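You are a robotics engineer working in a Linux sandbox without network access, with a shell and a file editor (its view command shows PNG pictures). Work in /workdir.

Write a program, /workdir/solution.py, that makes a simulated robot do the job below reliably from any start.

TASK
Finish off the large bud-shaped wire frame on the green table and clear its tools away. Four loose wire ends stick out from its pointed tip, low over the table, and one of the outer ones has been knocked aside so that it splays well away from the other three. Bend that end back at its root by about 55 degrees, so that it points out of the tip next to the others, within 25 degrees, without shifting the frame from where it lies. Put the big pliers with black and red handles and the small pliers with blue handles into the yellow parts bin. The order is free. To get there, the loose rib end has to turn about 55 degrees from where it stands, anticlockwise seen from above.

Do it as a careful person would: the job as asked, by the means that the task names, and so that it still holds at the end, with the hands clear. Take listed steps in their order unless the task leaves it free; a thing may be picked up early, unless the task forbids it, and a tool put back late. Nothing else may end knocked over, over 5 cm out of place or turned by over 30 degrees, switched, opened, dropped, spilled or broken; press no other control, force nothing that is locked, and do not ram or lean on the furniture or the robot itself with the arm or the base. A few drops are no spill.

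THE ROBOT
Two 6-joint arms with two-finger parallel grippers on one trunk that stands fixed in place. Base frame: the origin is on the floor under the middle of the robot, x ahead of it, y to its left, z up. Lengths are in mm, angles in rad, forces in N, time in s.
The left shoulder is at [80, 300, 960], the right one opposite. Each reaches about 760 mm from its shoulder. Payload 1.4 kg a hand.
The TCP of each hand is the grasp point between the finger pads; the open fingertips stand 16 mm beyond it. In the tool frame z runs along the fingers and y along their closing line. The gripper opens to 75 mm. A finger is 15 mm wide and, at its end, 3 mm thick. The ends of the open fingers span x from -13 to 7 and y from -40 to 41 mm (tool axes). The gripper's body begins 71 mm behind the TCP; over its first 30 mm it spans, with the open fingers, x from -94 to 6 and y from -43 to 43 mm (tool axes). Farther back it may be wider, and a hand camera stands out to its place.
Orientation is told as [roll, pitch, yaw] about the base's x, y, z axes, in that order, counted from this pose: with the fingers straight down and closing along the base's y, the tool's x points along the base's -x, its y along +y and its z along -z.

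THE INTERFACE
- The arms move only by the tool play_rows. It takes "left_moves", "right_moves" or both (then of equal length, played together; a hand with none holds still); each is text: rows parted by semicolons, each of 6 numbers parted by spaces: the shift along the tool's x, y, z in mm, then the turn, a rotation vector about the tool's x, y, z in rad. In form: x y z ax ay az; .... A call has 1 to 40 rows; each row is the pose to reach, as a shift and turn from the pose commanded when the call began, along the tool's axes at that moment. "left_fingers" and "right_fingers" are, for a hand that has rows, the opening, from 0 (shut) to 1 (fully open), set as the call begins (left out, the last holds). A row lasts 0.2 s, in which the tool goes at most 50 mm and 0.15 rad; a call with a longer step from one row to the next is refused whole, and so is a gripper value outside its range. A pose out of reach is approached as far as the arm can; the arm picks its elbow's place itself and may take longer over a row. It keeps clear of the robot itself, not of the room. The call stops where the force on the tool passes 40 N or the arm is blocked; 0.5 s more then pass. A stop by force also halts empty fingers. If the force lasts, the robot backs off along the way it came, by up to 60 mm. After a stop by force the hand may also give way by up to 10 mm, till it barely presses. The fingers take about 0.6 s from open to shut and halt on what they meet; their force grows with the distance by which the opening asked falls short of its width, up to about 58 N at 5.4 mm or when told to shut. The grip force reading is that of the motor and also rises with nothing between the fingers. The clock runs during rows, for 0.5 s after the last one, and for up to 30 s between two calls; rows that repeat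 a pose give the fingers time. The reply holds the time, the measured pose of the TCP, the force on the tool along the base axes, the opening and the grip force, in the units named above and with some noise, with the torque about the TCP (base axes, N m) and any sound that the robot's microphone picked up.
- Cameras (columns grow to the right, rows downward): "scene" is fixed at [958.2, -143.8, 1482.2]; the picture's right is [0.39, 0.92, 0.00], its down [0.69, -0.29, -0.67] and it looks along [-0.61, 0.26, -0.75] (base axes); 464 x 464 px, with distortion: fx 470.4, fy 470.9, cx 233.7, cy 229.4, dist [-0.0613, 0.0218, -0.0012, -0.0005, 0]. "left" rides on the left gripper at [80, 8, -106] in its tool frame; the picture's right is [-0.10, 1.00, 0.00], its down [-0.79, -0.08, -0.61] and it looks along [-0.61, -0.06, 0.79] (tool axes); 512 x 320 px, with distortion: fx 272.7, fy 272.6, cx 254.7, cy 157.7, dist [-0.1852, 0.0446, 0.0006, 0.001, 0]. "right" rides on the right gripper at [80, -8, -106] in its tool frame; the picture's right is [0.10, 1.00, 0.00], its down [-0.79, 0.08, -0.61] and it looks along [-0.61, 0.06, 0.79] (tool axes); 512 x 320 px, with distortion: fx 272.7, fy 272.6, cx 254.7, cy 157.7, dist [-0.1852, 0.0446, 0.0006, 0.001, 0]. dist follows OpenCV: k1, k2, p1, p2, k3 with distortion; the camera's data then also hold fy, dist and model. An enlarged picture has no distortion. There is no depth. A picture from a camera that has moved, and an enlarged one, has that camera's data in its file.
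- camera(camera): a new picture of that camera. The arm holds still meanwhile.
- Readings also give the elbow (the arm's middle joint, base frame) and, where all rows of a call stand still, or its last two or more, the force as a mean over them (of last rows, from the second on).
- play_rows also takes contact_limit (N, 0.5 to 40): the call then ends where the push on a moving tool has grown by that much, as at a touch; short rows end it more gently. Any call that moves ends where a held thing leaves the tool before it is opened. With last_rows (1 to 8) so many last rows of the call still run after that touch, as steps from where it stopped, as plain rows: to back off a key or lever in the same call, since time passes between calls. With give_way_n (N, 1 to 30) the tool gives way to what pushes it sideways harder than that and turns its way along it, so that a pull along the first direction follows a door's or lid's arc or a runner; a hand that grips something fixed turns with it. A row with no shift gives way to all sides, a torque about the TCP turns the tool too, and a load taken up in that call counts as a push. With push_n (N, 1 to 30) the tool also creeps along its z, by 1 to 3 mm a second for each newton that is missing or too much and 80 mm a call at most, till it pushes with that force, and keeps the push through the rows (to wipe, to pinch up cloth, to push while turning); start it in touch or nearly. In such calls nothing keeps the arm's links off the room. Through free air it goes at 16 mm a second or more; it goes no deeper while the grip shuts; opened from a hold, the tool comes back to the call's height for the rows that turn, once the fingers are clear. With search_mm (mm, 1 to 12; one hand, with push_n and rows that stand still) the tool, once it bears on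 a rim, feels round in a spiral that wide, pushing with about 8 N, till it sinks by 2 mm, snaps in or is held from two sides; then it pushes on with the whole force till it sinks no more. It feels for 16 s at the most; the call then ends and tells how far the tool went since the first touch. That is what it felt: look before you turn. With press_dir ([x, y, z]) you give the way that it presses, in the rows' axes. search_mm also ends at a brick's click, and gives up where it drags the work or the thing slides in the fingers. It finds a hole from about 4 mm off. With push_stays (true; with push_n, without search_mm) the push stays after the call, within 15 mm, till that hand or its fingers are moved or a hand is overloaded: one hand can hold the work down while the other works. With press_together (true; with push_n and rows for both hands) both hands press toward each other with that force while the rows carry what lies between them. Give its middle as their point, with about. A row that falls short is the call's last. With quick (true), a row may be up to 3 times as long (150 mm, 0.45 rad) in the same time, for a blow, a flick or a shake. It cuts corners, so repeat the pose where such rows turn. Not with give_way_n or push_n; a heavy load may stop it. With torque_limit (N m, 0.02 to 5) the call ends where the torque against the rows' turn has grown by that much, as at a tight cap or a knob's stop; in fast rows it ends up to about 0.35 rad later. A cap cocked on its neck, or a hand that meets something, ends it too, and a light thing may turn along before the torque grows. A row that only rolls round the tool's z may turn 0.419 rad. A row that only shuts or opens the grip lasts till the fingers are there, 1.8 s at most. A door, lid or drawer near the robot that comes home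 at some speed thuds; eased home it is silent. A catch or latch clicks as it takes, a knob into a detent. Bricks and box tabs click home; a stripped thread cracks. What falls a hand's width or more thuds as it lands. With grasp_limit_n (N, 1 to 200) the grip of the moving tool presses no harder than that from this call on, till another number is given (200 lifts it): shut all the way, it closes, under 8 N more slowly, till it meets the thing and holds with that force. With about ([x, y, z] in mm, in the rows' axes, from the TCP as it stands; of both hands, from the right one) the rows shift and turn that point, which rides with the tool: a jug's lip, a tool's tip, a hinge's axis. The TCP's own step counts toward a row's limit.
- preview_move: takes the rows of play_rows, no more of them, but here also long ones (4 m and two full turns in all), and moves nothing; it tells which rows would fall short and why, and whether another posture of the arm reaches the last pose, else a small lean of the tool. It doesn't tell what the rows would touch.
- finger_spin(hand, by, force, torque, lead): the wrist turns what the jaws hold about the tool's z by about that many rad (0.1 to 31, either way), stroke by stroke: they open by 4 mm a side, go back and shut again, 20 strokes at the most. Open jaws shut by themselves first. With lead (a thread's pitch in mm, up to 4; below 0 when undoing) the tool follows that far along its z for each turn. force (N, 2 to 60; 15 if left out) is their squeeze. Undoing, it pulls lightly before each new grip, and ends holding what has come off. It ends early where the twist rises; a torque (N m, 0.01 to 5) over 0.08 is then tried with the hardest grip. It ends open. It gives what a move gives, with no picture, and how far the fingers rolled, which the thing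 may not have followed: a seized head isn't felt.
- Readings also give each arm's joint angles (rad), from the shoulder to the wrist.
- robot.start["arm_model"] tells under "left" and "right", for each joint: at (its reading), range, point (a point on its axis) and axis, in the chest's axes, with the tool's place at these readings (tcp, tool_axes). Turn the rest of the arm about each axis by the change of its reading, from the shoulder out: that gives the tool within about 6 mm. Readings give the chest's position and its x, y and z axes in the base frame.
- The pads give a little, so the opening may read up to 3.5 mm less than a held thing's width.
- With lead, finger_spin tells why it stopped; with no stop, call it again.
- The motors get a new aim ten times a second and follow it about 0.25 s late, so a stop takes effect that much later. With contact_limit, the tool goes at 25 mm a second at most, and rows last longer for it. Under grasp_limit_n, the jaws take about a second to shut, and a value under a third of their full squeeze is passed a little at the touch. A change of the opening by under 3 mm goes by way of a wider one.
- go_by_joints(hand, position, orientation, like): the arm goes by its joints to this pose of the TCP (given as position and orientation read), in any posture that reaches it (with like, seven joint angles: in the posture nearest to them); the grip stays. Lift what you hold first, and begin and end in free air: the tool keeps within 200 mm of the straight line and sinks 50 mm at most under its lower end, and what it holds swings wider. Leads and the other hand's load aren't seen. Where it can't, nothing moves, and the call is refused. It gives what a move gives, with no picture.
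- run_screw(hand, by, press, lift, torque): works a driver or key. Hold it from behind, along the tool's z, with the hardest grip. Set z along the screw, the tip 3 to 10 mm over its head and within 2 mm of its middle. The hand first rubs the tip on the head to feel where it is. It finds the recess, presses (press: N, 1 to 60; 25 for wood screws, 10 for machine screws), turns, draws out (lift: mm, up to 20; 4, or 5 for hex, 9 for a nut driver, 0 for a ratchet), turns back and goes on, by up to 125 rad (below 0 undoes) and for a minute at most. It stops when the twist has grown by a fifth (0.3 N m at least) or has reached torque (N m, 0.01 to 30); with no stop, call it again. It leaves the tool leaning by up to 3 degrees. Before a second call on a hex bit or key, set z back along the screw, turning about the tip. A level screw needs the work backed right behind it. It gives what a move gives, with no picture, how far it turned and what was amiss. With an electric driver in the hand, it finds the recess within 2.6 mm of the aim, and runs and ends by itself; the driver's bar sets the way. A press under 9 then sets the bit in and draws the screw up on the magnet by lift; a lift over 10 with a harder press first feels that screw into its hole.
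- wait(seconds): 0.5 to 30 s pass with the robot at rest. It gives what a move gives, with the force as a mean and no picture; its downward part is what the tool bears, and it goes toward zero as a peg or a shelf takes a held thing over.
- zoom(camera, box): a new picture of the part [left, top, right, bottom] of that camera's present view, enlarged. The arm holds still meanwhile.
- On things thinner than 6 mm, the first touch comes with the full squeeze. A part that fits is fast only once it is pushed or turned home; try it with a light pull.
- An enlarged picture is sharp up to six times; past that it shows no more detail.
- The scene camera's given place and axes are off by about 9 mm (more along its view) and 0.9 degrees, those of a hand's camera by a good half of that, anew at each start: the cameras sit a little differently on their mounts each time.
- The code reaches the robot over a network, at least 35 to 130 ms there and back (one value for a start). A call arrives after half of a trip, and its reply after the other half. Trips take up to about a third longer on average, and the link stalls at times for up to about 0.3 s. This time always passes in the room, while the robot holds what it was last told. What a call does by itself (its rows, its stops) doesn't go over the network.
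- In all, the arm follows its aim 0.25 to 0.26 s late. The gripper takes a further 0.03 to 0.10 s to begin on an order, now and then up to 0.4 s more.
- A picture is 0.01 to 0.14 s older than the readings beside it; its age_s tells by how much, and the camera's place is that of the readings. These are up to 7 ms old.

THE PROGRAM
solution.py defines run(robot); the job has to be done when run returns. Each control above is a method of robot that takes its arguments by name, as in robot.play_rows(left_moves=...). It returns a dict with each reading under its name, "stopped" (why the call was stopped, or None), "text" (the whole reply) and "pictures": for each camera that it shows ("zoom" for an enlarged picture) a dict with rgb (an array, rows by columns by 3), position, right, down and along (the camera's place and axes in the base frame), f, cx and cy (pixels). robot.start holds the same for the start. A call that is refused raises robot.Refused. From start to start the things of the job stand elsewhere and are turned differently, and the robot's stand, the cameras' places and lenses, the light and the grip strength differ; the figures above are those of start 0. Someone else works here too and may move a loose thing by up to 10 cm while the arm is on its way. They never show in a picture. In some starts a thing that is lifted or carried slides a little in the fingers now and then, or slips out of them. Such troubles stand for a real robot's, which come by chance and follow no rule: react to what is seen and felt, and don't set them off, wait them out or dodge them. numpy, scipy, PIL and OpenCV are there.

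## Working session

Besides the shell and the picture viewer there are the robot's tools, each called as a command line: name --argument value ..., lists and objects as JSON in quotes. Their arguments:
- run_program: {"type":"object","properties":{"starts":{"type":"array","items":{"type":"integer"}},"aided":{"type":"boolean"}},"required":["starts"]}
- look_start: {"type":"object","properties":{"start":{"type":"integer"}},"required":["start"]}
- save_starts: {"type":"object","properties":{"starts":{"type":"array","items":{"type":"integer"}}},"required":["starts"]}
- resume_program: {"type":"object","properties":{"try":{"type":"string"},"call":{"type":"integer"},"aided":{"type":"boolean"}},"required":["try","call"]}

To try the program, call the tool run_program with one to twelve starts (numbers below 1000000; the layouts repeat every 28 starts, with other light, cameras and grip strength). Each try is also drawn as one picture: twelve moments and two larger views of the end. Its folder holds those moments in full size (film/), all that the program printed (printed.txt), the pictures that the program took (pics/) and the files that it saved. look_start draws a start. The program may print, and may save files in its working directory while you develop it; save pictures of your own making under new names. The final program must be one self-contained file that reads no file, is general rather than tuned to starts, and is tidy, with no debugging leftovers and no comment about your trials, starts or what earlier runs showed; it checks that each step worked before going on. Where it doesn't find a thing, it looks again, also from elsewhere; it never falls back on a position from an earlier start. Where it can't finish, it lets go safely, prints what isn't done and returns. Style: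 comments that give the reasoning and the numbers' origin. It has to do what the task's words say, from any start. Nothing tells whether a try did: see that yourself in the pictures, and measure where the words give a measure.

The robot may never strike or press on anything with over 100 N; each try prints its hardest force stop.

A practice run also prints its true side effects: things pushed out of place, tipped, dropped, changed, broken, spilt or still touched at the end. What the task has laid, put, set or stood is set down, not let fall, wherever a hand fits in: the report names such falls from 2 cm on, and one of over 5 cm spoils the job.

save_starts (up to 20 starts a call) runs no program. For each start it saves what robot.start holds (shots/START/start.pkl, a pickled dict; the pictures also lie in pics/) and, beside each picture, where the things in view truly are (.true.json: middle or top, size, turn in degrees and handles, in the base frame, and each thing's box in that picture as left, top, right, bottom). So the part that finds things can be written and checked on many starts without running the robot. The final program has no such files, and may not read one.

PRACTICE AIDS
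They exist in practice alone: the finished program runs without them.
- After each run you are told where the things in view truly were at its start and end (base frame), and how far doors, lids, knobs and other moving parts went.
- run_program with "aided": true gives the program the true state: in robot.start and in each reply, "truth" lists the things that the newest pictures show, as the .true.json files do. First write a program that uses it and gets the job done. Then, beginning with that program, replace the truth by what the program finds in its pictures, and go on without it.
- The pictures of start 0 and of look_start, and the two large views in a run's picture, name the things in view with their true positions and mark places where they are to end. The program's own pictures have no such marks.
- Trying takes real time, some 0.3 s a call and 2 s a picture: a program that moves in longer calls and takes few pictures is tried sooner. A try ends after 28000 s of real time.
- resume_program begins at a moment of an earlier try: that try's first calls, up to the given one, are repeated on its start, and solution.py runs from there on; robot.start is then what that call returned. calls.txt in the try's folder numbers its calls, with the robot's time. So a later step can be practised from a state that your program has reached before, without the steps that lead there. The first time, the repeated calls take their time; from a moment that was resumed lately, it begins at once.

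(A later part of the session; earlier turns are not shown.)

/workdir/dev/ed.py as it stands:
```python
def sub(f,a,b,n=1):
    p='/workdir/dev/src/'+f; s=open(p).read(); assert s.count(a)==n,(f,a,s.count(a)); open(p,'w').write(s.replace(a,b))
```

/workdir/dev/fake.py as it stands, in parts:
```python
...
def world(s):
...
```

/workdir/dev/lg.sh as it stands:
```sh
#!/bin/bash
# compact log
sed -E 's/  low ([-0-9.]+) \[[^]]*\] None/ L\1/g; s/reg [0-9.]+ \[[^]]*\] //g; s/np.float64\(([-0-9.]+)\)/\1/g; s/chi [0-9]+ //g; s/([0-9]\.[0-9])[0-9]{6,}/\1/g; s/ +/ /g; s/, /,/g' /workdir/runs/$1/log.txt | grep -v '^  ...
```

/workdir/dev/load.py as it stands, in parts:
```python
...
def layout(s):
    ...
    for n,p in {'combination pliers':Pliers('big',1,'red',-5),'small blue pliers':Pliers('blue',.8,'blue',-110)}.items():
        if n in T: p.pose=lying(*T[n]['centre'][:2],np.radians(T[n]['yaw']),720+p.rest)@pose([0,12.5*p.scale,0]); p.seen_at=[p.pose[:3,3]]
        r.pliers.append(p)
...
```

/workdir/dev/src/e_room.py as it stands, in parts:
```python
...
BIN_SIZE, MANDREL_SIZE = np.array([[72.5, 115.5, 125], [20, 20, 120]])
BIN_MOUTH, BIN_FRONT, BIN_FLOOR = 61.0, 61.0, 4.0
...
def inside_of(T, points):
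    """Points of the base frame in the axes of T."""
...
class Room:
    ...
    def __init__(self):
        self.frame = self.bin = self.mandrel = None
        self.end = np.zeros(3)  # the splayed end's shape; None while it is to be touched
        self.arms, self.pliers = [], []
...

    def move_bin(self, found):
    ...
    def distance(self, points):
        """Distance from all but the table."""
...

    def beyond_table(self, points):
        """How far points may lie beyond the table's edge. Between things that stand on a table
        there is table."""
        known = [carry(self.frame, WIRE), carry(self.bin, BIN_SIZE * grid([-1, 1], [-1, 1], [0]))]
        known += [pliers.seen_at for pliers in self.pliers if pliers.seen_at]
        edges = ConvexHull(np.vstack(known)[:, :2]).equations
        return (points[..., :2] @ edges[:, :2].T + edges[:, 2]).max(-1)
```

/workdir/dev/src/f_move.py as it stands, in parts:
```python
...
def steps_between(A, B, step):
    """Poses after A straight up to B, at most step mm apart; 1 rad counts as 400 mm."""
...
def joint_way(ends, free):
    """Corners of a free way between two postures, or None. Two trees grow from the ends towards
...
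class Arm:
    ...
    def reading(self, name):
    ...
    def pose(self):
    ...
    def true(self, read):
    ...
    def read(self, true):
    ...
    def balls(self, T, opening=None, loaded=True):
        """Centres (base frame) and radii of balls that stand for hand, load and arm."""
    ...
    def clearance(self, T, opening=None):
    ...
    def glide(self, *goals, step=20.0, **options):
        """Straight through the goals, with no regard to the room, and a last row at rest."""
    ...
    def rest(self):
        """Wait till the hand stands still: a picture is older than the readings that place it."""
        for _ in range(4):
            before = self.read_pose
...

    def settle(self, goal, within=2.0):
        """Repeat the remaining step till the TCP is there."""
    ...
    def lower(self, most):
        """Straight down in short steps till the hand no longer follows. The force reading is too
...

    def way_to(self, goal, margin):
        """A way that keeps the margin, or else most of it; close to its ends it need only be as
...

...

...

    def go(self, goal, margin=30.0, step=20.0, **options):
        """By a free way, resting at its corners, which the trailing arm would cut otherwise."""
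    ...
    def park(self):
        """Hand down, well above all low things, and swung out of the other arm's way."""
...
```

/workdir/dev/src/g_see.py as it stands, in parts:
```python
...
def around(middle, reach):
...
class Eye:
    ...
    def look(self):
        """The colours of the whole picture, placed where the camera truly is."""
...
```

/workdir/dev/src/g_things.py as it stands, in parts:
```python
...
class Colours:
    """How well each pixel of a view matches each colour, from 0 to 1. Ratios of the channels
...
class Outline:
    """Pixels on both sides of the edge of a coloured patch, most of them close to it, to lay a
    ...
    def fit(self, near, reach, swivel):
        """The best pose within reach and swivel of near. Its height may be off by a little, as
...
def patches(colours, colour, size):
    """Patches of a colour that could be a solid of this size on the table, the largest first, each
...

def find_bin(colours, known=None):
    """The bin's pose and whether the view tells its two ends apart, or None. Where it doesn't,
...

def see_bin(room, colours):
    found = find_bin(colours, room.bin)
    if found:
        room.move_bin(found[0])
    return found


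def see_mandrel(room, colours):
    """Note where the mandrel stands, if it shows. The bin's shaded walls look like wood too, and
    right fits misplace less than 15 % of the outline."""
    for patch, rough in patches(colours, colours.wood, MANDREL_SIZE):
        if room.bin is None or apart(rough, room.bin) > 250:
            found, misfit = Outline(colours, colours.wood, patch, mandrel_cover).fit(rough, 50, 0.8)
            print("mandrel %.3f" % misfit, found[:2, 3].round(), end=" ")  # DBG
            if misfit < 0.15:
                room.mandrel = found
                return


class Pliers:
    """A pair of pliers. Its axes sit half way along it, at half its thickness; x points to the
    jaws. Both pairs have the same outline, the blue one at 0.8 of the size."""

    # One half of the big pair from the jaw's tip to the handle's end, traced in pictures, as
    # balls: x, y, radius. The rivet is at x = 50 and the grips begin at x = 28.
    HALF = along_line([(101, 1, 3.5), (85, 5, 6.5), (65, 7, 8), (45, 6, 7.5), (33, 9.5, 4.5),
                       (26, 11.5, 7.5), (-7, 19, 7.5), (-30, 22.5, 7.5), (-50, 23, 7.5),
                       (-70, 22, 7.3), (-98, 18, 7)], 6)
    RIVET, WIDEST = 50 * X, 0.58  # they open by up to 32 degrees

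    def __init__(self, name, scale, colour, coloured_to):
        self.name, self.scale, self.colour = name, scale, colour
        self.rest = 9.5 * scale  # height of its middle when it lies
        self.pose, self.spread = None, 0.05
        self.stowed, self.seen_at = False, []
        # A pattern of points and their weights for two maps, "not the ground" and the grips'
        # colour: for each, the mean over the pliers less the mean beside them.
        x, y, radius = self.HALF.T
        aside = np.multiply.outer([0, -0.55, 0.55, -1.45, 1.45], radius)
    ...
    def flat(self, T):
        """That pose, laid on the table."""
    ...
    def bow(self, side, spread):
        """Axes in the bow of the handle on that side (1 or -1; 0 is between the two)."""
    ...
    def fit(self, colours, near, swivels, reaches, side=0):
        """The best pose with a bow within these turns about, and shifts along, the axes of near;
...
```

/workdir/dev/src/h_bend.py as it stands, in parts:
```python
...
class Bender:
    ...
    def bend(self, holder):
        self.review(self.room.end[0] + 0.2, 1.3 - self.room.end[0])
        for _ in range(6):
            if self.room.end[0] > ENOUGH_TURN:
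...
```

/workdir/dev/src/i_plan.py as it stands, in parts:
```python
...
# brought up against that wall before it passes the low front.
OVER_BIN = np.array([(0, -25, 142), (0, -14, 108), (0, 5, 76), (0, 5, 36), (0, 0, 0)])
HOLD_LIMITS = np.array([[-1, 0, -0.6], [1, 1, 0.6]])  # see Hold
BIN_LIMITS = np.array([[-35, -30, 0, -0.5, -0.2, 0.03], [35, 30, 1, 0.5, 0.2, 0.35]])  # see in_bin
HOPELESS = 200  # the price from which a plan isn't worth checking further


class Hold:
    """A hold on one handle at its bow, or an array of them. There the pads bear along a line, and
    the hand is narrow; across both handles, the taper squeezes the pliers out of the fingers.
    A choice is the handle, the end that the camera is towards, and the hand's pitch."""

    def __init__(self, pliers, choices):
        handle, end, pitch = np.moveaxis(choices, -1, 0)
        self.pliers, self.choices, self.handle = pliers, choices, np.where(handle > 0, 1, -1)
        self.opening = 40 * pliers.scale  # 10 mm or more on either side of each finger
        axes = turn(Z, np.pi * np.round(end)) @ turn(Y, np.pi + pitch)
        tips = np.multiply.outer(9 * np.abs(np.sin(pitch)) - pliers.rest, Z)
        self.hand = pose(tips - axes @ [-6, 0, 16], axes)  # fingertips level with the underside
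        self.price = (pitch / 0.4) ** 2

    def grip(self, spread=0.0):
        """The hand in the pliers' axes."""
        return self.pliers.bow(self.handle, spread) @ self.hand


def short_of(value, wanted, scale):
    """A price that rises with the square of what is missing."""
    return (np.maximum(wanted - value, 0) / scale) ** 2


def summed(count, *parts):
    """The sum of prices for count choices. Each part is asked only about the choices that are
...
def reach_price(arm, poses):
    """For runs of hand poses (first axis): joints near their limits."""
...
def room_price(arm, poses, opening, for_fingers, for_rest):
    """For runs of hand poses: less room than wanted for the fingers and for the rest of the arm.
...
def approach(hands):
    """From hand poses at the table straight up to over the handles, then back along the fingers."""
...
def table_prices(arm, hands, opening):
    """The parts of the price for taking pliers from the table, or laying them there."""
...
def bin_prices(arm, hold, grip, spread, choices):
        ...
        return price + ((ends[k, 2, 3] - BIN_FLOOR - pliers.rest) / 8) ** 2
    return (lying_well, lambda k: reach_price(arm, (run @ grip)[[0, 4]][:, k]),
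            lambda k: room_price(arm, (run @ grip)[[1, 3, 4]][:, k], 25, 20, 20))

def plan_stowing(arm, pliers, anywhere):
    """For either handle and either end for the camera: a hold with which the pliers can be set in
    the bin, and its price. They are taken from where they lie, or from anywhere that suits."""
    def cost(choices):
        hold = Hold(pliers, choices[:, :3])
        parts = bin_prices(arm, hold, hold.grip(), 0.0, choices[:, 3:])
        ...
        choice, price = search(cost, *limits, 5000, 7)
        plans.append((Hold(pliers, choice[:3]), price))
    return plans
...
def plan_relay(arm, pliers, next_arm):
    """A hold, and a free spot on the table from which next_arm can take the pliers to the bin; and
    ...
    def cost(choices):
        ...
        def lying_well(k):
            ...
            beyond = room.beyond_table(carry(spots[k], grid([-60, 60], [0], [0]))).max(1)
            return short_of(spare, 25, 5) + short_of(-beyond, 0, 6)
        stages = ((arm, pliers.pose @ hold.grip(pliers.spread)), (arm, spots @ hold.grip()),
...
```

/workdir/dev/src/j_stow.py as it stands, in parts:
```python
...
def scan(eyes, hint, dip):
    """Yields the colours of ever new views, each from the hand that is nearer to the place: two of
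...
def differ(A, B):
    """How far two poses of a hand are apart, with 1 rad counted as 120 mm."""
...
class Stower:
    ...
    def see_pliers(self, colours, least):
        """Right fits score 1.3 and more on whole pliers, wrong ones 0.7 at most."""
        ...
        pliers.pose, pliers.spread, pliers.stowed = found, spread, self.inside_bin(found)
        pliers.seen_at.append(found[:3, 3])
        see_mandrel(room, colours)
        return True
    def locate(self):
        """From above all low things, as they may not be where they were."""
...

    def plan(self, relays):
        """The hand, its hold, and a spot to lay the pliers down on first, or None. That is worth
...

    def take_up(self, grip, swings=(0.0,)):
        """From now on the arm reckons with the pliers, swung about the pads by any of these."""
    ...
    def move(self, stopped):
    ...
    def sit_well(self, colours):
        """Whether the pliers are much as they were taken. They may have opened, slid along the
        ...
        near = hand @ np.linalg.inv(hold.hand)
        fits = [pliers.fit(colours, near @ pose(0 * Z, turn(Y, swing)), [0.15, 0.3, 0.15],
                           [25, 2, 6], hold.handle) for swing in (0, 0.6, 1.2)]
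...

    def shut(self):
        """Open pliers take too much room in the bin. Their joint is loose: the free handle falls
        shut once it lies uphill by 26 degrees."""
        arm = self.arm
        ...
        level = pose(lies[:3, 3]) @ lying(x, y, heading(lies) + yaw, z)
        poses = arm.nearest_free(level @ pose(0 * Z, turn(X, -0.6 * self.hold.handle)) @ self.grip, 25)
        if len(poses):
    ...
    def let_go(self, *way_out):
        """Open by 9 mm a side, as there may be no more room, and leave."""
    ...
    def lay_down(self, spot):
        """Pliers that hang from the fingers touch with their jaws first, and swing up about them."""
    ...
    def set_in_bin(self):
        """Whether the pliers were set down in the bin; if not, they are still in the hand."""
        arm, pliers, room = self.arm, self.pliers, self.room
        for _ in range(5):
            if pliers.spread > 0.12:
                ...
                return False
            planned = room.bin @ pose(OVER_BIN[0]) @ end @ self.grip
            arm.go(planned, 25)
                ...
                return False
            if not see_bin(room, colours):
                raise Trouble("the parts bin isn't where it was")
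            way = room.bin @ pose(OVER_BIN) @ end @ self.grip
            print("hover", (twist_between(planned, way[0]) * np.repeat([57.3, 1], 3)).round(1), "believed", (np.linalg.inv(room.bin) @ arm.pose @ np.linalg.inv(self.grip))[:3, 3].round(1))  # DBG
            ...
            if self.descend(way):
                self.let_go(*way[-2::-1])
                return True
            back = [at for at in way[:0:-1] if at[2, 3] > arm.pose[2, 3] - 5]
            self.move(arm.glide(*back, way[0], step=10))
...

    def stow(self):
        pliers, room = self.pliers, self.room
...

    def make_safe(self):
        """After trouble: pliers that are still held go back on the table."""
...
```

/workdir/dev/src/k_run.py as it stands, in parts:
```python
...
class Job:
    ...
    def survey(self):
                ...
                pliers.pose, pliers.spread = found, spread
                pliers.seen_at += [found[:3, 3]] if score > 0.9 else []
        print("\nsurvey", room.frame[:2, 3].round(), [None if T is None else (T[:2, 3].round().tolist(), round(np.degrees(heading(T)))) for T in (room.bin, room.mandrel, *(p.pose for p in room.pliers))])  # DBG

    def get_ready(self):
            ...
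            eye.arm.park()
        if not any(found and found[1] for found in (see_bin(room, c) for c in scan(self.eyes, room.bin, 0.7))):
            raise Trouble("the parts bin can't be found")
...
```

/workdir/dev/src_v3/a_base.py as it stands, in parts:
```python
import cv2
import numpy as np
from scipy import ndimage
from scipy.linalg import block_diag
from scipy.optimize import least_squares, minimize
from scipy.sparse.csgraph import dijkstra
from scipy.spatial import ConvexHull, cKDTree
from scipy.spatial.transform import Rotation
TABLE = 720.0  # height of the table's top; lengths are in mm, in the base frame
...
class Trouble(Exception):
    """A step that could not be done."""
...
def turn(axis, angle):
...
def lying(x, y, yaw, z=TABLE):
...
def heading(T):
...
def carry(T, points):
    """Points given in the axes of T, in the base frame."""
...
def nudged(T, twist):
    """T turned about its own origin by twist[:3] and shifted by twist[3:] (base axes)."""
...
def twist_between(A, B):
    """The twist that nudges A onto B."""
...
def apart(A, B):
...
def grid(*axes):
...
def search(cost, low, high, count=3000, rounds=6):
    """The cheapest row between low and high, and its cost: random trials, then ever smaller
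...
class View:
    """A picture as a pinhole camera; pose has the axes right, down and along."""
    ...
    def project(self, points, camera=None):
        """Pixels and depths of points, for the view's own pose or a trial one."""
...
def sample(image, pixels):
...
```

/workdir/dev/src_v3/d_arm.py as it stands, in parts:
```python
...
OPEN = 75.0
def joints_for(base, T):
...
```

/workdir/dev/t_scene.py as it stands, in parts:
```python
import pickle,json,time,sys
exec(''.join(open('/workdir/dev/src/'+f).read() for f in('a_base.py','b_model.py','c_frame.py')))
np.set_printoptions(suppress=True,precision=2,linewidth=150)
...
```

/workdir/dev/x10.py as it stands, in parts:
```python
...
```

View /workdir/viz/a.png

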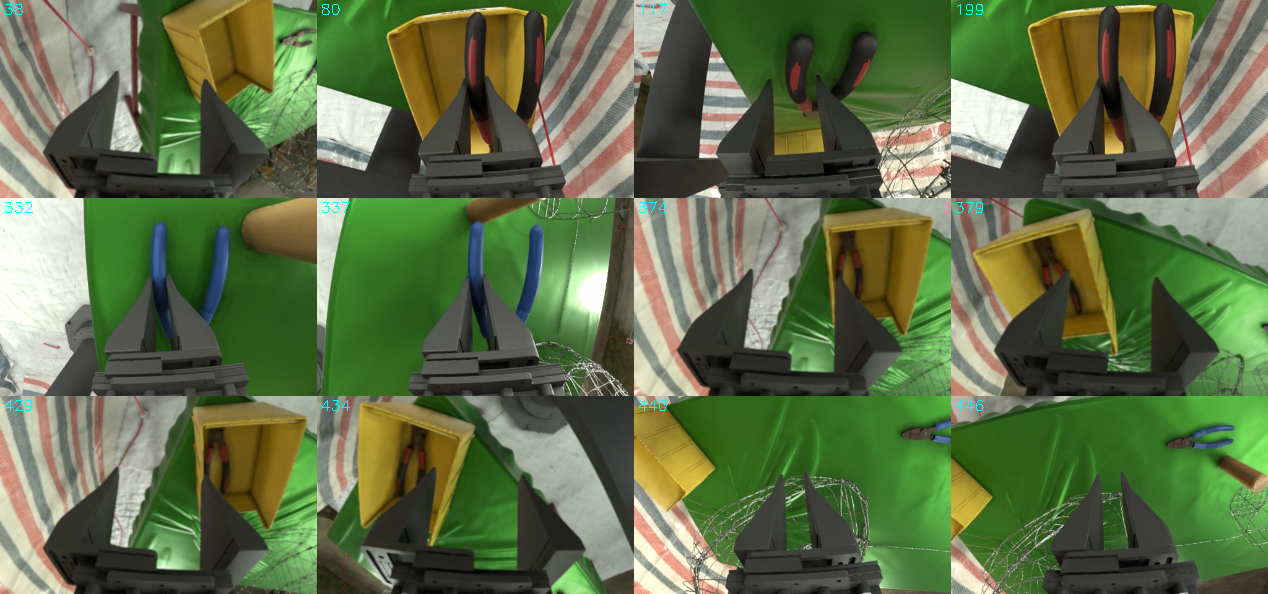

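```bash
cd /workdir/dev; cat > t_edge.py <<'EOF'
exec(open('/workdir/dev/load.py').read())
for s in (0,1,3,5,9,13,20,22,25,27):
    room,T,C=layout(s); st=pickle.load(open(f'/workdir/shots/{s}/start.pkl','rb'))
    v=View(st['pictures']['scene']); c=Colours(v); o=[]
    for y in(-300,0,200,400):
        xs=np.arange(-520,-200,3.); P=np.c_[xs+C[0],0*xs+C[1]+y,0*xs+720]
        g=sample(c.cloth,v.project(P)[0])>0.5; ok=sample(v.valid.astype(np.float32),v.project(P)[0])>.9
        o.append(int(xs[g.argmax()]) if g.any() and ok[max(g.argmax()-2,0)] else None)
    e=[]
    for x in(-150,0):
        ys=np.arange(-600,-200,3.); P=np.c_[0*ys+x+C[0],ys+C[1],0*ys+720]
        g=sample(c.cloth,v.project(P)[0])>0.5; ok=sample(v.valid.astype(np.float32),v.project(P)[0])>.9
        e.append(int(ys[g.argmax()]) if g.any() and ok[max(g.argmax()-2,0)] else None)
    bc=carry(room.bin,BIN_SIZE*grid([-1,1],[-1,1],[0]))[:,:2].min(0)-C if room.bin is not None else None
    print(s,v.pose[:3,3].round(),'near edge',o,'end',e,'bin min',bc.round())
EOF
OMP_NUM_THREADS=1 timeout 300 python3 t_edge.py; for s in 2 25 27; do echo == $s; ./lg.sh 029_start$s 170 | grep -E "^(plans|hover|bin .*hover|REST|shape|end|plan |width|above|Trouble)|REST" | sed -E "s/'part': \([^)]*\)//" | head -24; done
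```

```text
0 [ 958. -144. 1482.] near edge [-211, -322, -325, -328] end [-324, -327] bin min [-358. -340.]
1 [ 924.  264. 1560.] near edge [-241, -394, -391, -394] end [-327, -327] bin min [-393. -361.]
3 [1594.  640. 1791.] near edge [None, -355, -346, -346] end [-351, -360] bin min [-358. -340.]
5 [1175.  493. 1712.] near edge [-226, -340, -343, -340] end [-348, -345] bin min [-358. -340.]
9 [ -26.  848. 1369.] near edge [-391, -424, -412, None] end [None, -219] bin min [-377. -453.]
13 [ 812.  364. 1459.] near edge [-214, -337, -229, -334] end [-339, -339] bin min [-358. -340.]
20 [ 970.  215. 1445.] near edge [None, -340, -361, -358] end [-228, -375] bin min [-365. -360.]
22 [ 875.  689. 1849.] near edge [-208, -358, -358, -355] end [-432, -432] bin min [-350. -346.]
25 [ -63.  678. 1281.] near edge [None, -370, -397, None] end [-246, -258] bin min [-358. -340.]
27 [ 756. -426. 1452.] near edge [-208, -334, -334, -328] end [None, None] bin min [-358. -340.]
== 2
plans [4,101,13,100,1107,1061,1101,1061] left [-1.0,0.0,-0.32] False
width 16.2 53.8
bin 0.008 0.009 hover [-0.6 4.2 2.5 -2. 2.2 10.4] believed [ 26.7 -22.5 158.8]
above the floor [ -1.5 8.5 -20.4] {'comb': (426,-61,732,-91,0),'smal': (465,402,727,142,0),}
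plans [1016,96,9,33,1061,1061,1061,1061,12,12] left [1.0,0.0,0.38] False
width 12.4 54.1
bin 0.026 0.071 hover [-5.7 -3.1 0.8 -4.4 7.8 3.7] believed [ 9.9 -46.3 162.7]
above the floor [ 2.4 1.6 -4.2] {'comb': (426,-61,732,-91,0),'smal': (400,-75,747,75,2),}
plan 30 deg price 3.6 [26. 31. 1.] [39.2 5.8 0.6 1.1]
shape [-0.3 -0.6 0.3] [1.2 5.2 3.5 0.6]
shape [22.5 -0.8 2.3] [5.1 2.3]
end {}
plan 35 deg price 1.4 [15. 18. 13.] [0. 8.9 0.9 0.6]
shape [22.1 -1.6 2.6] [5.2 2.2 0.5 1.1]
shape [47.5 -1.6 2.2] [4.2 3.3]
end {'': (47.2,704,-22,756),'tip': -1.8}
== 25
plans [0,40,0,3,1199,4,1184,6] left [-1.0,0.0,-0.14] False
width 16.2 57.4
bin 0.028 0.074 hover [ 0.6 -0.4 1.1 -1.9 -8.9 -1.2] believed [-26. -33.2 157.7]
above the floor [-0.1 -4.9 6.7] {'comb': (349,-173,733,-88,1),'smal': (409,313,727,163,0),}
plans [1191,0,1187,1,1061,1061,1061,1061] left [-1.0,1.0,-0.29] False
width 12.2 58.3
bin 0.022 0.063 hover [ 0.5 6.4 -0.7 1.1 -4.1 3.8] believed [ 23.4 -33. 152.4]
above the floor [-4.9 0.3 -6. ] {'comb': (349,-173,732,-88,0),'smal': (287,-155,733,91,9),}
plan 30 deg price 4.4 [36. 48. 5.] [38.2 5.4 0. 1. ]
shape [ 0.2 -0.4 0.3] [4. 3.9 1.6 3. ]
shape [26.4 -1. 0.4] [4.5 4.3]
end {'': (25.7,599,-95,756)}
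plan 31 deg price 0.3 [16. 30. 0.] [0. 9.7 0.8 0.2]
shape [26.3 -1.1 0.8] [4.6 4.3 2.8 0.5]
shape [53.9 -0.9 0.5] [6.1 4.1]
end {'tip': -1.7}
== 27
plans [0,2,98,108,1247,54,1231,208] left [-1.0,0.0,0.02] False
plans [1068,132,1046,158,1166,1061,1183,1061,138,179] left [-1.0,1.0,-0.57] False
Trouble: no hand has room to move the big pliers.
plans [1072,129,1053,163,1175,1061,1189,1061,134,164] left [-1.0,1.0,-0.56] False
Trouble: no hand has room to move the big pliers.
plans [1076,128,1057,163,1173,1061,1187,1061,134,163] left [-1.0,1.0,-0.53] False
Trouble: no hand has room to move the big pliers.
plans [1074,131,1058,163,1167,1061,1177,1061,136,165] left [-1.0,1.0,-0.54] False
Trouble: no hand has room to move the big pliers.
plans [1,1113,95,1052,1061,1061,1061,1061] left [-1.0,0.0,0.1] False
width 12.2 52.8
Trouble: the left hand was stopped: stopped in row 7 (left hand): the held thing left the tool; the commanded pose is now the measured one.
plans [0,1107,91,1049,1061,1061,1061,1061] left [-1.0,0.0,-0.01] False
width 12.3 53.3
bin 0.067 0.084 hover [ 1.9 2.5 -0.2 -8.8 -4.6 5.5] believed [-28.6 -27.1 148.4]
above the floor [ 1.2 -6.6 -4.4] {'comb': (429,213,728,-152,0),'smal': (376,-97,732,-91,4),}
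plan 31 deg price 4.2 [33. 45. 4.] [36.8 6.1 0.4 1. ]
shape [-0.2 -1. 0.3] [2.5 1.5 0.7 2.7]
shape [24.9 -0.9 0.2] [3.4 3.1]
end {'': (24.1,631,-21,756)}
plan 32 deg price 0.3 [16. 29. 1.] [0. 9.4 0.2 1. ]
shape [24.7 -1. 0.1] [3.5 3.1 3.1 0.9]
shape [53.2 -1.1 0.2] [5.5 4.7]
end {'': (52.5,630,-21,756),'tip': -1.6}
```

```bash
cd /workdir/dev; python3 - <<'EOF'
from ed import sub
s=open('src/i_plan.py').read()
a=s.index('class Hold:'); b=s.index('def short_of')
s=s[:a]+'''class Hold:
    """A hold across a handle (1 or -1) or the head (0), or an array of holds: the end that the
    camera is towards, the hand's pitch and lean, and its place along the pliers from the bow.

    They are carried by the bow of one handle. There the pads bear along a line, and the hand is
    narrow; across both handles, the taper squeezes the pliers out of the fingers."""

    def __init__(self, pliers, handle, end, pitch, lean=0.0, along=0.0):
        self.pliers, self.handle = pliers, np.sign(handle)
        self.width = pliers.scale * (15 if np.all(handle) else 29)
        self.opening = self.width + 25 * pliers.scale  # the far finger goes between the handles
        axes = turn(Z, np.pi * np.round(end)) @ turn(Y, np.pi + pitch) @ turn(X, lean)
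        rise = 9 * np.abs(np.sin(pitch)) + self.opening / 2 * np.abs(np.sin(lean)) - pliers.rest
        tips = np.multiply.outer(rise, Z) + np.multiply.outer(along * pliers.scale, X)
        self.hand = pose(tips - axes @ [-6, 0, 16], axes)  # the fingertips just touch the table
        self.price = (pitch / 0.4) ** 2 + (lean / 0.15) ** 2

    def grip(self, spread=0.0):
        """The hand in the pliers' axes."""
        return self.pliers.bow(self.handle, spread) @ self.hand


'''+s[b:]
s=s.replace('Hold(pliers, choices[:, :3])','Hold(pliers, *choices.T[:3])').replace('Hold(pliers, choice[:3])','Hold(pliers, *choice[:3])')
s=s.replace("            return short_of(spare, 25, 5) + short_of(-beyond, 0, 6)","            return short_of(spare, 25, 5) + short_of(-beyond, 30, 12)")
s+='''

def plan_drag(arm, pliers, handle):
    """For pliers that lie too close to something: a hold on that handle or the head, a spot to
    drag them to, and the price. There an upright hand is to have 100 mm of room over the bows."""
    room, (centres, radii) = arm.room, pliers.balls(pliers.spread)
    over_bows = grid([-36 * pliers.scale], [0], [40, 100, 160])

    def spare(poses):
        return (room.distance(carry(poses, centres)) - radii).min(-1)

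    def cost(choices):
        hold = Hold(pliers, handle, *choices.T[:4])
        twists = np.multiply.outer([0, 0.25, 0.6, 1], choices[:, 4:] @ np.eye(6)[2:5])
        way = nudged(pliers.pose, twists)
        hands = way @ hold.grip(pliers.spread)

        def lying_well(k):
            above = room.distance(carry(way[-1, k], over_bows)).min(1)
            beyond = room.beyond_table(carry(way[-1, k], grid([-60, 60], [0], [0]))).max(1)
            on_way = short_of(spare(way[1:, k]).min(0), min(spare(pliers.pose), 15), 2)
            return short_of(above, 100, 15) + short_of(-beyond, 30, 12) + on_way
        stages = zip(*(table_prices(arm, at, hold.opening) for at in hands[[0, -1]]))
        price = hold.price + np.abs(choices[:, 4]) + apart(way[0], way[-1]) / 100
        return price + summed(len(choices), lying_well, *sum(stages, ()))
    along = (-45, 10) if handle else (98, 98)  # the head is widest 98 mm from the bows
    limits = np.c_[[0, 1], [-0.7, 0.7], [-LEAN, LEAN], along, [-0.6, 0.6], [-150, 150], [-150, 150]]
    choice, price = search(cost, *limits, 15000, 10)
    return Hold(pliers, handle, *choice[:4]), nudged(pliers.pose, choice[4:] @ np.eye(6)[2:5]), price
'''
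s=s.replace("HOPELESS = 200","LEAN = 0.45\nHOPELESS = 200")
open('src/i_plan.py','w').write(s)
s=open('src/e_room.py').read()
a=s.index('    def beyond_table')
s=s[:a]+'''    def beyond_table(self, points):
        """How far points may lie beyond the table's edge. It is square to the robot and reaches
        under all that stands on it, though the bin may overhang by 40 mm."""
        known = [carry(self.frame, WIRE), carry(self.bin, (BIN_SIZE - 40) * grid([-1, 1], [-1, 1], [0]))]
        known += [around(pliers.pose[:3, 3], 30) for pliers in self.pliers
                  if pliers.pose is not None and not pliers.stowed]
        known = np.vstack(known + ([] if self.mandrel is None else [self.mandrel[:3, 3]]))
        return np.maximum(known.min(0) - points, points - known.max(0))[..., :2].max(-1)
'''
open('src/e_room.py','w').write(s)
EOF
cat > t_mv.py <<'EOF'
exec(open('/workdir/dev/fake.py').read())
seed=int(sys.argv[1]); G=np.random.default_rng(seed); n=0
while n<int(sys.argv[2]):
    s=int(G.integers(28)); room,rb,L,R,T,C=world(s)
    if room.bin is None or any(p.pose is None for p in room.pliers): continue
    k=int(G.integers(2)); p=room.pliers[k]; room.target=p
    if k: room.pliers[0].pose=None
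    a=G.uniform(0,7); p.pose=nudged(p.pose,np.r_[0,0,G.uniform(-1,1),G.uniform(60,100)*np.r_[np.cos(a),np.sin(a)],0]); p.spread=G.choice([0.05,0.05,0.3])
    c,r=p.balls(p.spread)
    if (room.distance(carry(p.pose,c))-r).min()<2 or p.pose[0,3]<C[0]-330: continue
    n+=1; t0=time.time(); rel=inside_of(room.frame,p.pose[:3,3])[:2].round()
    best=min(pr for arm in(L,R) for h,pr in plan_stowing(arm,p,False)); o='%2d %-4s %s %4.0f direct %.0f'%(s,p.name,rel,np.degrees(heading(p.pose)),best)
    if best>9:
        rl=min(plan_relay(L,p,arm)[2] for arm in(L,R)); o+=' relay %.0f'%rl
        if min(best,rl+8)>20:
            for LEAN in(0.01,0.45):
                o+=' | drag '+' '.join('%.0f'%plan_drag(L,p,h)[2] for h in(-1,1,0))
            o+=' R '+' '.join('%.0f'%plan_drag(R,p,h)[2] for h in(-1,1,0))
    print(o,'%.0fs'%(time.time()-t0),flush=True)
EOF
for k in 1 2; do OMP_NUM_THREADS=1 timeout 560 python3 t_mv.py $k 45 > /tmp/mv$k.txt 2>&1 & done; wait; cat /tmp/mv1.txt /tmp/mv2.txt | wc -l; grep -h -E "drag|Error|line" /tmp/mv1.txt /tmp/mv2.txt;  grep -h -c relay /tmp/mv1.txt /tmp/mv2.txt
```

```text
90
10 big  [-192.  108.]  -71 direct 95 relay 96 | drag 2 27 157 | drag 2 9 146 R 12 118 142 37s
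10 blue [-114.  214.]  157 direct 71 relay 62 | drag 9 109 2 | drag 5 44 2 R 862 862 862 25s
26 blue [-251.  426.] -142 direct 39 relay 23 | drag 13 116 12 | drag 14 108 12 R 871 871 871 27s
17 big  [-211.   33.]  -48 direct 101 relay 101 | drag 3 10 157 | drag 3 7 146 R 5 14 118 33s
 8 blue [-289.  409.] -152 direct 105 relay 105 | drag 129 123 120 | drag 90 45 23 R 875 875 875 28s
24 big  [-193.   75.] -106 direct 117 relay 103 | drag 10 863 134 | drag 3 109 30 R 104 141 118 29s
 8 big  [-240.    2.] -135 direct 112 relay 96 | drag 32 107 98 | drag 7 18 11 R 18 120 10 44s
 1 blue [-285.  333.] -147 direct 102 relay 12 | drag 3 3 1 | drag 3 3 1 R 862 862 862 29s
13
12
```

```bash
cd /workdir; ./dev/lg.sh 029_start2 220 | sed -n 3,17p; ls runs/029_start2/pics | grep png | grep -v zoom | sed 's/.png//; s/_left/l/; s/_right/r/; s/_scene/s/' | head -30 | tr '\n' ' '
```

```text
survey [723. 146.] [([420.0,-65.0],180),([539.0,534.0],-22),([451.0,241.0],-83),([499.0,413.0],139)]
fingers [ 4.7 -1.5 -5.3] 0.75
fingers [-2.9 3.1 6.1] 0.67
bin 0.060 0.133 
see [1.85] spread 0.03 [442. 236. 730.] -84 
plans [4,101,13,100,1107,1061,1101,1061] left [-1.0,0.0,-0.32] False
see [1.71] spread 0.05 [444. 225. 721.] -85 
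see [1.31] spread 0.07 [445. 223. 720.] -85 L6.9 L7.5 L5.5 L0.3
pick gone 20.2 {'comb': (425,222,728,-84,0),'smal': (465,402,727,142,0),'part': (399,-89,782,0,0)}
width 16.2 53.8
in hand [1.06,0.83,0.32] spread 0.07 [-5.4 -2.4 -0.7 -9.1 -1.8 0.9] 16.2 {'comb': (415,228,751,-85,1),'smal': (465,402,727,142,0),'part': (399,-89,782,0,0)}
placing 5.4 [26. 5. 24.] lean 3
in hand [0.94,0.73,0.31] spread 0.05 [-0.8 -1.9 -2.9 -5.9 -0.7 -1.5] 16.2 {'comb': (429,-96,880,-92,15),'smal': (465,402,727,142,0),'part': (399,-89,782,0,0)}
bin 0.008 0.009 hover [-0.6 4.2 2.5 -2. 2.2 10.4] believed [ 26.7 -22.5 158.8]
 d [ 0 1 -1] d [-1 1 -1] d [ 0 -1 -1] d [-2 4 -5] d [-3 2 -8] d [-3 2 2] d [-3 3 -6] L5.6 L6.2 L4.2 L7.5 L5.0 L19.0 L12.0 L2.8
000l 000r 000s 001s 040r 047l 053l 057l 064l 069l 070l 079l 080l 104l 110l 118l 124l 128l 135l 140l 141l 150l 151l 166l 172l 215r 217r 219r 221r 223r 
```

```bash
cd /workdir; rm -f viz/a.png; python3 dev/mont.py runs/029_start2 3 0.8 1 40 79 104 150 172
```

```text
(no output)
```

View /workdir/viz/a.png

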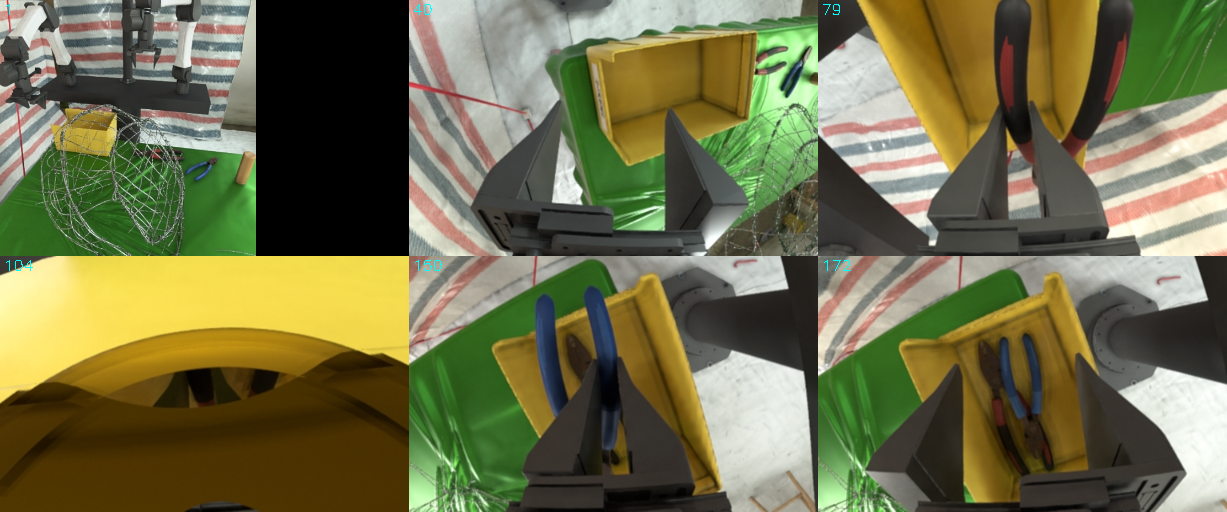

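```bash
cd /workdir/dev; python3 - <<'EOF'
from ed import sub
def between(f,a,b,new):
    p='src/'+f; s=open(p).read(); i=s.index(a); j=s.index(b,i) if b else len(s); open(p,'w').write(s[:i]+new+s[j:])
between('g_things.py','def find_bin','def see_mandrel','''def see_bin(room, colours):
    """Note where the bin stands; whether most of it showed. Right fits misplace 2 to 16 % of the
    outline's pixels. Where the view doesn't tell its two ends apart, they stay as they were."""
    for patch, rough in patches(colours, colours.yellow, BIN_SIZE):
        outline = Outline(colours, colours.yellow, patch, bin_cover)
        best, misfit = outline.fit(rough, 110, np.pi)
        if room.bin is not None:
            near, still = outline.fit(room.bin, 30, 0.15)
            best = near if still < misfit + 0.02 else best
        fits = [outline.fit(lying(*best[:2, 3], heading(best) + flip), 15, 0.1)
                for flip in (0, np.pi)]
        (found, misfit), (other, worse) = sorted(fits, key=lambda fit: fit[1])
        corners = colours.view.project(carry(found, BIN_SIZE * grid([-1, 1], [-1, 1], [0, 1])))[0]
        whole = sample(colours.view.valid.astype(np.float32), corners).sum() > 4.5
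        print("bin %.3f %.3f" % (misfit, worse), whole, found[:3, 3].round(), round(np.degrees(heading(found))), end=" ")  # DBG
        if misfit < 0.2 and (whole or room.bin is None):
            sure = whole and worse - misfit > 0.03
            turned = room.bin is not None and found[:3, 1] @ room.bin[:3, 1] < 0
            room.move_bin(other if turned and not sure else found)
            room.knows_front |= sure
            return whole
    return False


def follow_bin(room, colours):
    """From right over the bin only a part of it shows, so it is only sought close to where it was.
    Whether it is there."""
    for patch, _ in patches(colours, colours.yellow, BIN_SIZE):
        outline = Outline(colours, colours.yellow, patch, bin_cover)
        found, misfit = outline.fit(lying(*room.bin[:2, 3], heading(room.bin)), 40, 0.2)
        print("bin %.3f" % misfit, found[:3, 3].round(), end=" ")  # DBG
        if misfit < 0.12:
            room.move_bin(found)
            return True
    return False


''')
sub('e_room.py','''        self.end = np.zeros(3)''','''        self.knows_front = False  # of the bin
        self.end = np.zeros(3)''')
sub('k_run.py','''        if not any(found and found[1] for found in (see_bin(room, c) for c in scan(self.eyes, room.bin, 0.7))):''',
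'''        views = scan(self.eyes, room.bin, 0.7)
        if not any(see_bin(room, colours) and room.knows_front for colours in views):''')
sub('k_run.py','''                pliers.seen_at += [found[:3, 3]] if score > 0.9 else []
''','')
sub('k_run.py','for _ in range(4):','for _ in range(6):')
sub('g_things.py','''        self.pose, self.spread = None, 0.05
        self.stowed, self.seen_at = False, []
''','''        self.pose, self.spread, self.stowed = None, 0.05, False
''')
sub('j_stow.py','''        pliers.seen_at.append(found[:3, 3])
''','')
sub('e_room.py','''        known += [around(pliers.pose[:3, 3], 30) for pliers in self.pliers
                  if pliers.pose is not None and not pliers.stowed]
        known = np.vstack(known + ([] if self.mandrel is None else [self.mandrel[:3, 3]]))
''','''        things = [self.mandrel] + [pliers.pose for pliers in self.pliers if not pliers.stowed]
        known = np.vstack(known + [T[:3, 3] for T in things if T is not None])
''')
between('f_move.py','    def way_to','    def go(','''    def carries_well(self, poses, ends, leeway):
        """Pliers may slip, so they stay over the table and not much higher than they must. Their
        free handle stays less than 6 degrees downhill, as it falls open from about 9 on. None of
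        this need be better than at the way's ends, and the leeway (mm) eases it all."""
        poses = np.r_[ends, poses]
        downhill = -np.sign(self.load[:, 1].mean()) * poses[:, 2, 1]
        limits = ((self.room.beyond_table(poses[:, :3, 3]), -25), (poses[:, 2, 3], TABLE + 220),
                  (500 * downhill, 50), (200 * poses[:, 2, 2], -120))
        return np.all([value[2:] < max(*value[:2] + 15, most) + leeway for value, most in limits], 0)

    def way_to(self, goal, margin):
        """A way that keeps the margin, or else most of it; close to its ends it need only be as
        clear as they are."""
        ends = np.array([self.pose, goal])
        clear = self.clearance(ends)

        def free(q):
            poses = self.true(chain(self.base, q)[0])
            gone = np.linalg.norm(poses[:, None, :3, 3] - ends[:, :3, 3], axis=-1)
            needed = np.minimum(share * margin, (clear - 0.2 * np.abs(clear) - 2 + 0.12 * gone).min(1))
            good = self.clearance(poses) > needed
            return good & self.carries_well(poses, ends, leeway) if len(self.load) else good

        for share, leeway in (1, 0), (0.8, 30), (0.6, 70), (0.5, 200):
            way = joint_way(joints_for(self.base, self.read(ends)), free)
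            if way is not None:
                print("WAY", leeway, end=" ") if leeway else 0  # DBG
                return way
        raise Trouble(f"the {self.name} arm finds no free way")

''')
between('i_plan.py','    return (lying_well, lambda k: reach_price(arm, (run','\n\ndef plan_stowing','''
    # Sloping pliers swing level as they are set down, so the hand goes on down to the floor.
    hands = run @ grip
    hands[4, :, 2, 3] -= carry(hands[4], 16 * Z)[:, 0, 2] - room.bin[2, 3] - BIN_FLOOR - 3
    return (lying_well, lambda k: reach_price(arm, hands[[0, 4]][:, k]),
            lambda k: room_price(arm, hands[[1, 3, 4]][:, k], 25, 20, 20))
''')
sub('i_plan.py','(0, 5, 76), (0, 5, 36)','(0, 3, 76), (0, 3, 36)')
sub('i_plan.py','LEAN = 0.45\n','')
sub('i_plan.py','[-LEAN, LEAN]','[-0.45, 0.45]')
between('j_stow.py','    def plan(self','    def take_up','''    def plan(self, detours):
        """The hand, its hold, what to do with the pliers, and where to leave them if that isn't
        the bin. Where no hand has room both at the pliers and in the bin, they are carried to a
        better spot first, or else dragged there. Each such detour makes the next dearer."""
        pliers, relay, drag = self.pliers, 8 + 10 * detours, 16 + 10 * detours
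        plans = [(price, eye, hold, self.bring_to_bin, None) for eye in self.eyes
                 for hold, price in plan_stowing(eye.arm, pliers, False)]
        if all(plan[0] > relay + 1 for plan in plans):
            eye = min(self.eyes, key=lambda eye: apart(pliers.pose, pose(eye.arm.base)))
            for next_eye in self.eyes:
                hold, spot, price = plan_relay(eye.arm, pliers, next_eye.arm)
                plans.append((price + relay, eye, hold, self.carry_to, spot))
        if all(plan[0] > drag + 10 for plan in plans):
            for eye, handle in product(self.eyes, (-1, 0, 1)):
                hold, spot, price = plan_drag(eye.arm, pliers, handle)
                plans.append((price + drag, eye, hold, self.drag_to, spot))
        price, *plan = min(plans, key=lambda plan: plan[0])
        print("\\nplans", [int(p[0]) for p in plans], plan[0].arm.name, plan[1].handle, plan[1].hand[:3, 2].round(2).tolist(), plan[2].__name__, plan[3] is not None and plan[3][:2, 3])  # DBG
        if price > 90 + 10 * detours:
            raise Trouble(f"no hand has room to move the {pliers.name}")
        return plan

    def grasp(self):
        """Whether the pliers are between the fingers; if not, the hand is clear of them again."""
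        arm, pliers, hold = self.arm, self.pliers, self.hold
        goal = planned = pliers.pose @ hold.grip(pliers.spread)
        hover = approach(planned)[3]
        arm.grip(hold.opening, grasp_limit_n=200)
        arm.go(hover, 25)
        for stage in 3, 2:
            arm.settle(approach(goal)[stage], 4)
            seen = self.see_pliers(self.eye.look(), 0.8)
            goal = pliers.pose @ hold.grip(pliers.spread)
            if not seen or differ(planned, goal) > 25:
                arm.glide(hover)
                return False
        above = approach(goal)[1]
        arm.settle(above)
        gone = arm.lower(45)
        print("\\npick gone", gone, state(arm.robot))  # DBG
        # The handles are 19 mm high at most: a touch within the first 14 of 26 mm is on them.
        if gone is not None and gone > 14:
            arm.grip(0)
            print("width", arm.reading("grip_width"), arm.reading("grasp_force"))  # DBG
            if 0.6 < arm.reading("grip_width") / hold.width < 1.4:
                self.home = pliers.flat(pliers.pose)
                self.take_up(hold.grip(pliers.spread))
                return True
            arm.grip(hold.opening)
        arm.glide(above, hover, step=10)
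        return False

    def lift(self):
        """Whether the pliers hang well, a little over the table. The hand was pressing on that, so
        it takes more than one move to get there."""
        arm = self.arm
        _, above, behind, _ = approach(arm.pose)
        way = [above, behind] if arm.clearance(behind) > 12 else [above]
        self.move(arm.glide(*way, step=10))
        arm.settle(way[-1], 6)
        return self.sit_well(self.eye.look())

''')
between('j_stow.py','        fits = [pliers.fit(colours, near @ pose(0','    def shut','''        # Their weight can only swing the jaws down. As the fingers hide much of them, a swing has
        # to fit clearly better than none.
        fits = [pliers.fit(colours, near @ pose(0 * Z, turn(Y, swing)), [0.15, swivel, 0.15],
                           [25, 2, 6], hold.handle)
                for swing, swivel in ((0, 0.08), (0.2, 0.15), (0.6, 0.3), (1.2, 0.3))]
        best = np.argmax([score for _, _, score in fits] - np.array([0, 0.1, 0.15, 0.15]))
        found, spread, score = fits[best]
        print("\\nin hand", [round(f[2], 2) for f in fits], "spread %.2f" % spread, (twist_between(np.eye(4), np.linalg.inv(near) @ found @ pliers.bow(hold.handle, spread)) * np.repeat([57.3, 1], 3)).round(1), self.arm.reading("grip_width"), state(self.arm.robot))  # DBG
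        if score < 0.55:  # right fits score 0.9 and more
            self.take_up(hold.grip(pliers.spread), (0, 0.4, 0.8, 1.2))
            return False
        pliers.spread = spread
        self.take_up(np.linalg.inv(found) @ hand)
        return best < 2

''')
sub('j_stow.py','''shut once it lies uphill by 26 degrees."""''','''shut once it lies uphill by 25 to 35 degrees, so it is tilted by 45."""''')
sub('j_stow.py','-0.6 * self.hold.handle','-0.8 * self.hold.handle')
sub('j_stow.py','''            if not see_bin(room, colours):''','''            if not follow_bin(room, colours):''')
sub('j_stow.py','''        arm, pliers, room = self.arm, self.pliers, self.room
        for _ in range(5):''','''        arm, pliers, room, aim = self.arm, self.pliers, self.room, OVER_BIN
        for _ in range(6):''')
sub('j_stow.py','room.bin @ pose(OVER_BIN[0]) @ end','room.bin @ pose(aim[0]) @ end')
sub('j_stow.py','room.bin @ pose(OVER_BIN) @ end','room.bin @ pose(aim) @ end')
sub('j_stow.py','''            back = [at for''','''            # High up it was the back wall that they met, low down the front: aim away from it.
            aim = aim + (-8 if arm.pose[2, 3] - way[-1][2, 3] > 90 else 8) * Y
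            back = [at for''')
between('j_stow.py','    def stow(self)','    def make_safe','''    def bring_to_bin(self, _):
        if not (self.lift() and self.set_in_bin()):
            self.lay_down(self.home)

    def carry_to(self, spot):
        self.lay_down(spot if self.lift() else self.home)

    def drag_to(self, spot):
        """With the fingertips 6 mm off the cloth, in short moves, and no farther if they catch."""
        arm = self.arm
        first = pose(6 * Z) @ arm.pose
        arm.settle(first)
        for goal in steps_between(first, spot @ np.linalg.inv(self.home) @ first, 25):
            self.move(arm.glide(goal, step=6))
            print("  g", twist_between(arm.pose, goal)[3:].round().astype(int), end="")  # DBG
            if apart(arm.pose, goal) > 18:
                break
        arm.lower(25)
        print("\\ndragged", state(arm.robot))  # DBG
        self.let_go(*approach(arm.pose)[1:])

    def stow(self):
        pliers, room = self.pliers, self.room
        room.target, moves = pliers, 0
        self.locate()
        for _ in range(10):
            if pliers.stowed:
                return
            self.eye, self.hold, act, spot = self.plan(moves)
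            self.arm = self.eye.arm
            for arm in set(room.arms) - {self.arm}:
                arm.park()
            if self.grasp():
                act(spot)
                moves += 1
            if not self.see_pliers(self.eye.look(), 0.95):
                self.locate()
        if not pliers.stowed:
            raise Trouble(f"the {pliers.name} are still outside the bin")

''')
sub('a_base.py','import cv2\n','from itertools import product\n\nimport cv2\n')
sub('a_base.py','''from scipy.optimize import least_squares, minimize
from scipy.sparse.csgraph import dijkstra
''','')
EOF
grep -n "least_squares\|minimize\|dijkstra\|seen_at" src/*.py; sed -i 's/; p.seen_at=\[p.pose\[:3,3\]\]//' load.py; sed -i "s/def gs(h).*/def gs(h): return 'h%d z%s'%(h.handle,h.hand[:3,2].round(2))/" t_pp.py; ./build.sh "xlib.py x10.py"; (OMP_NUM_THREADS=1 timeout 500 python3 t_pp.py $(seq 0 2 27) > /tmp/a.txt 2>&1 & OMP_NUM_THREADS=1 timeout 500 python3 t_pp.py $(seq 1 2 27) > /tmp/b.txt 2>&1; wait); cat /tmp/a.txt /tmp/b.txt | sed -E 's/h-?[01] z\[[^]]*\]//g; s/xy[^|]*//g; s/ +/ /g' | paste -sd' ' | fold -w 220
```

```text
2154 ../solution.py
 0 big | l 0.2 | r 1041.4 10s  0 blue | l 0.7 | r 1061.4 6s  2 big | l 10.3 | r 1061.4 8s  relay l 5.5 [405. 226.] 88 17s  relay r 9.5 [375. 161.] -90 24s  2 blue | l 21.4 | r 1061.4 5s  relay l 5.4 [466. 402.] -64 11s  
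relay r 23.3 [349. 155.] -90 17s  4 big | l 0.0 | r 7.9   4 blue | l 0.0 | r 1061.4 7s  6 big | l 0.9 | r 4.6   6 blue | l 0.7 | r 1061.4 5s  8 big | l 0.0 | r 2.8   8 blue | l 3.5 | r 1061.4 5s 10 big | l 0.7 | r 3.1  1
0 blue | l 9.1 | r 1061.4 4s  relay l 0.8 [461. 274.] -72 9s  relay r 1.8 [404. 102.] -97 16s 12 big | l 42.6 | r 2.1  12 blue | l 98.9 | r 1061.4 4s  relay l 6.8 [476. 349.] 80 9s  relay r 1.7 [369. 136.] -94 15s 14 big
 | l 3.0 | r 4.6  14 blue | l 1.0 | r 1061.4 6s 16 big | l 2.2 | r 0.7  16 blue | l 0.0 | r 1061.4 6s 18 big | l 0.8 | r 2.6  18 blue | l 9.5 | r 1061.4 5s  relay l 0.8 [396. 337.] 90 10s  relay r 1.3 [396. 89.] 90 16s 2
0 big | l 93.1 | r 0.0  20 blue | l 8.5 | r 1061.4 5s 22 big | l 0.1 | r 1038.7 9s 22 blue | l 0.6 | r 1061.4 5s 24 big | l 1.8 | r 25.0  24 blue | l 21.1 | r 1061.4 5s  relay l 2.3 [447. 342.] -77 9s  relay r 2.6 [451. 
67.] -106 15s 26 big | l 0.6 | r 4.2  26 blue | l 14.1 | r 1061.4 4s  relay l 2.4 [447. 391.] -81 9s  relay r 19.1 [415. 81.] 106 14s  1 big | l 16.7 | r 4.3   1 blue | l 99.5 | r 1061.4 4s  relay l 9.3 [504. 378.] 119 9
s  relay r 2.2 [419. 95.] -96 16s  3 big | l 0.9 | r 0.3   3 blue | l 6.2 | r 1061.4 6s  5 big | l 0.7 | r 2.9   5 blue | l 4.6 | r 1061.4 6s  7 big | l 0.2 | r 7.0   7 blue | l 0.1 | r 1061.4 7s  9 big | l 0.1 | r 1061.
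4 8s  9 blue | l 0.1 | r 1061.4 6s 11 big | l 0.0 | r 1061.4 8s 11 blue | l 0.3 | r 1061.4 9s 13 big | l 0.0 | r 3.3  13 blue | l 0.5 | r 1061.4 5s 15 big | l 0.7 | r 3.6  15 blue | l 5.2 | r 1061.4 5s 17 big | l 0.6 | r
 3.4  17 blue | l 0.6 | r 1061.4 6s 19 big | l 1.3 | r 6.1  19 blue | l 0.0 | r 1061.4 6s 21 big | l 0.0 | r 15.6  21 blue | l 0.6 | r 1061.4 5s 23 big | l 0.0 | r 8.9  23 blue | l 0.0 | r 1061.4 7s 25 big | l 0.1 | r 5.
2  25 blue | l 0.5 | r 1061.4 5s 27 big | l 0.0 | r 33.8  27 blue | l 4.5 | r 1061.4 6s
```

```bash
cd /workdir/dev; python3 - <<'EOF'
from ed import sub
sub('j_stow.py','''                self.let_go(*way[-2::-1])
''','''                self.let_go(*way[-2::-1])
                arm.grip(OPEN)  # for a free view of them
''')
EOF
echo "STEPS=slice(0,2)" > x10.py; ./build.sh "xlib.py x10.py"
```

```text
2155 ../solution.py
```

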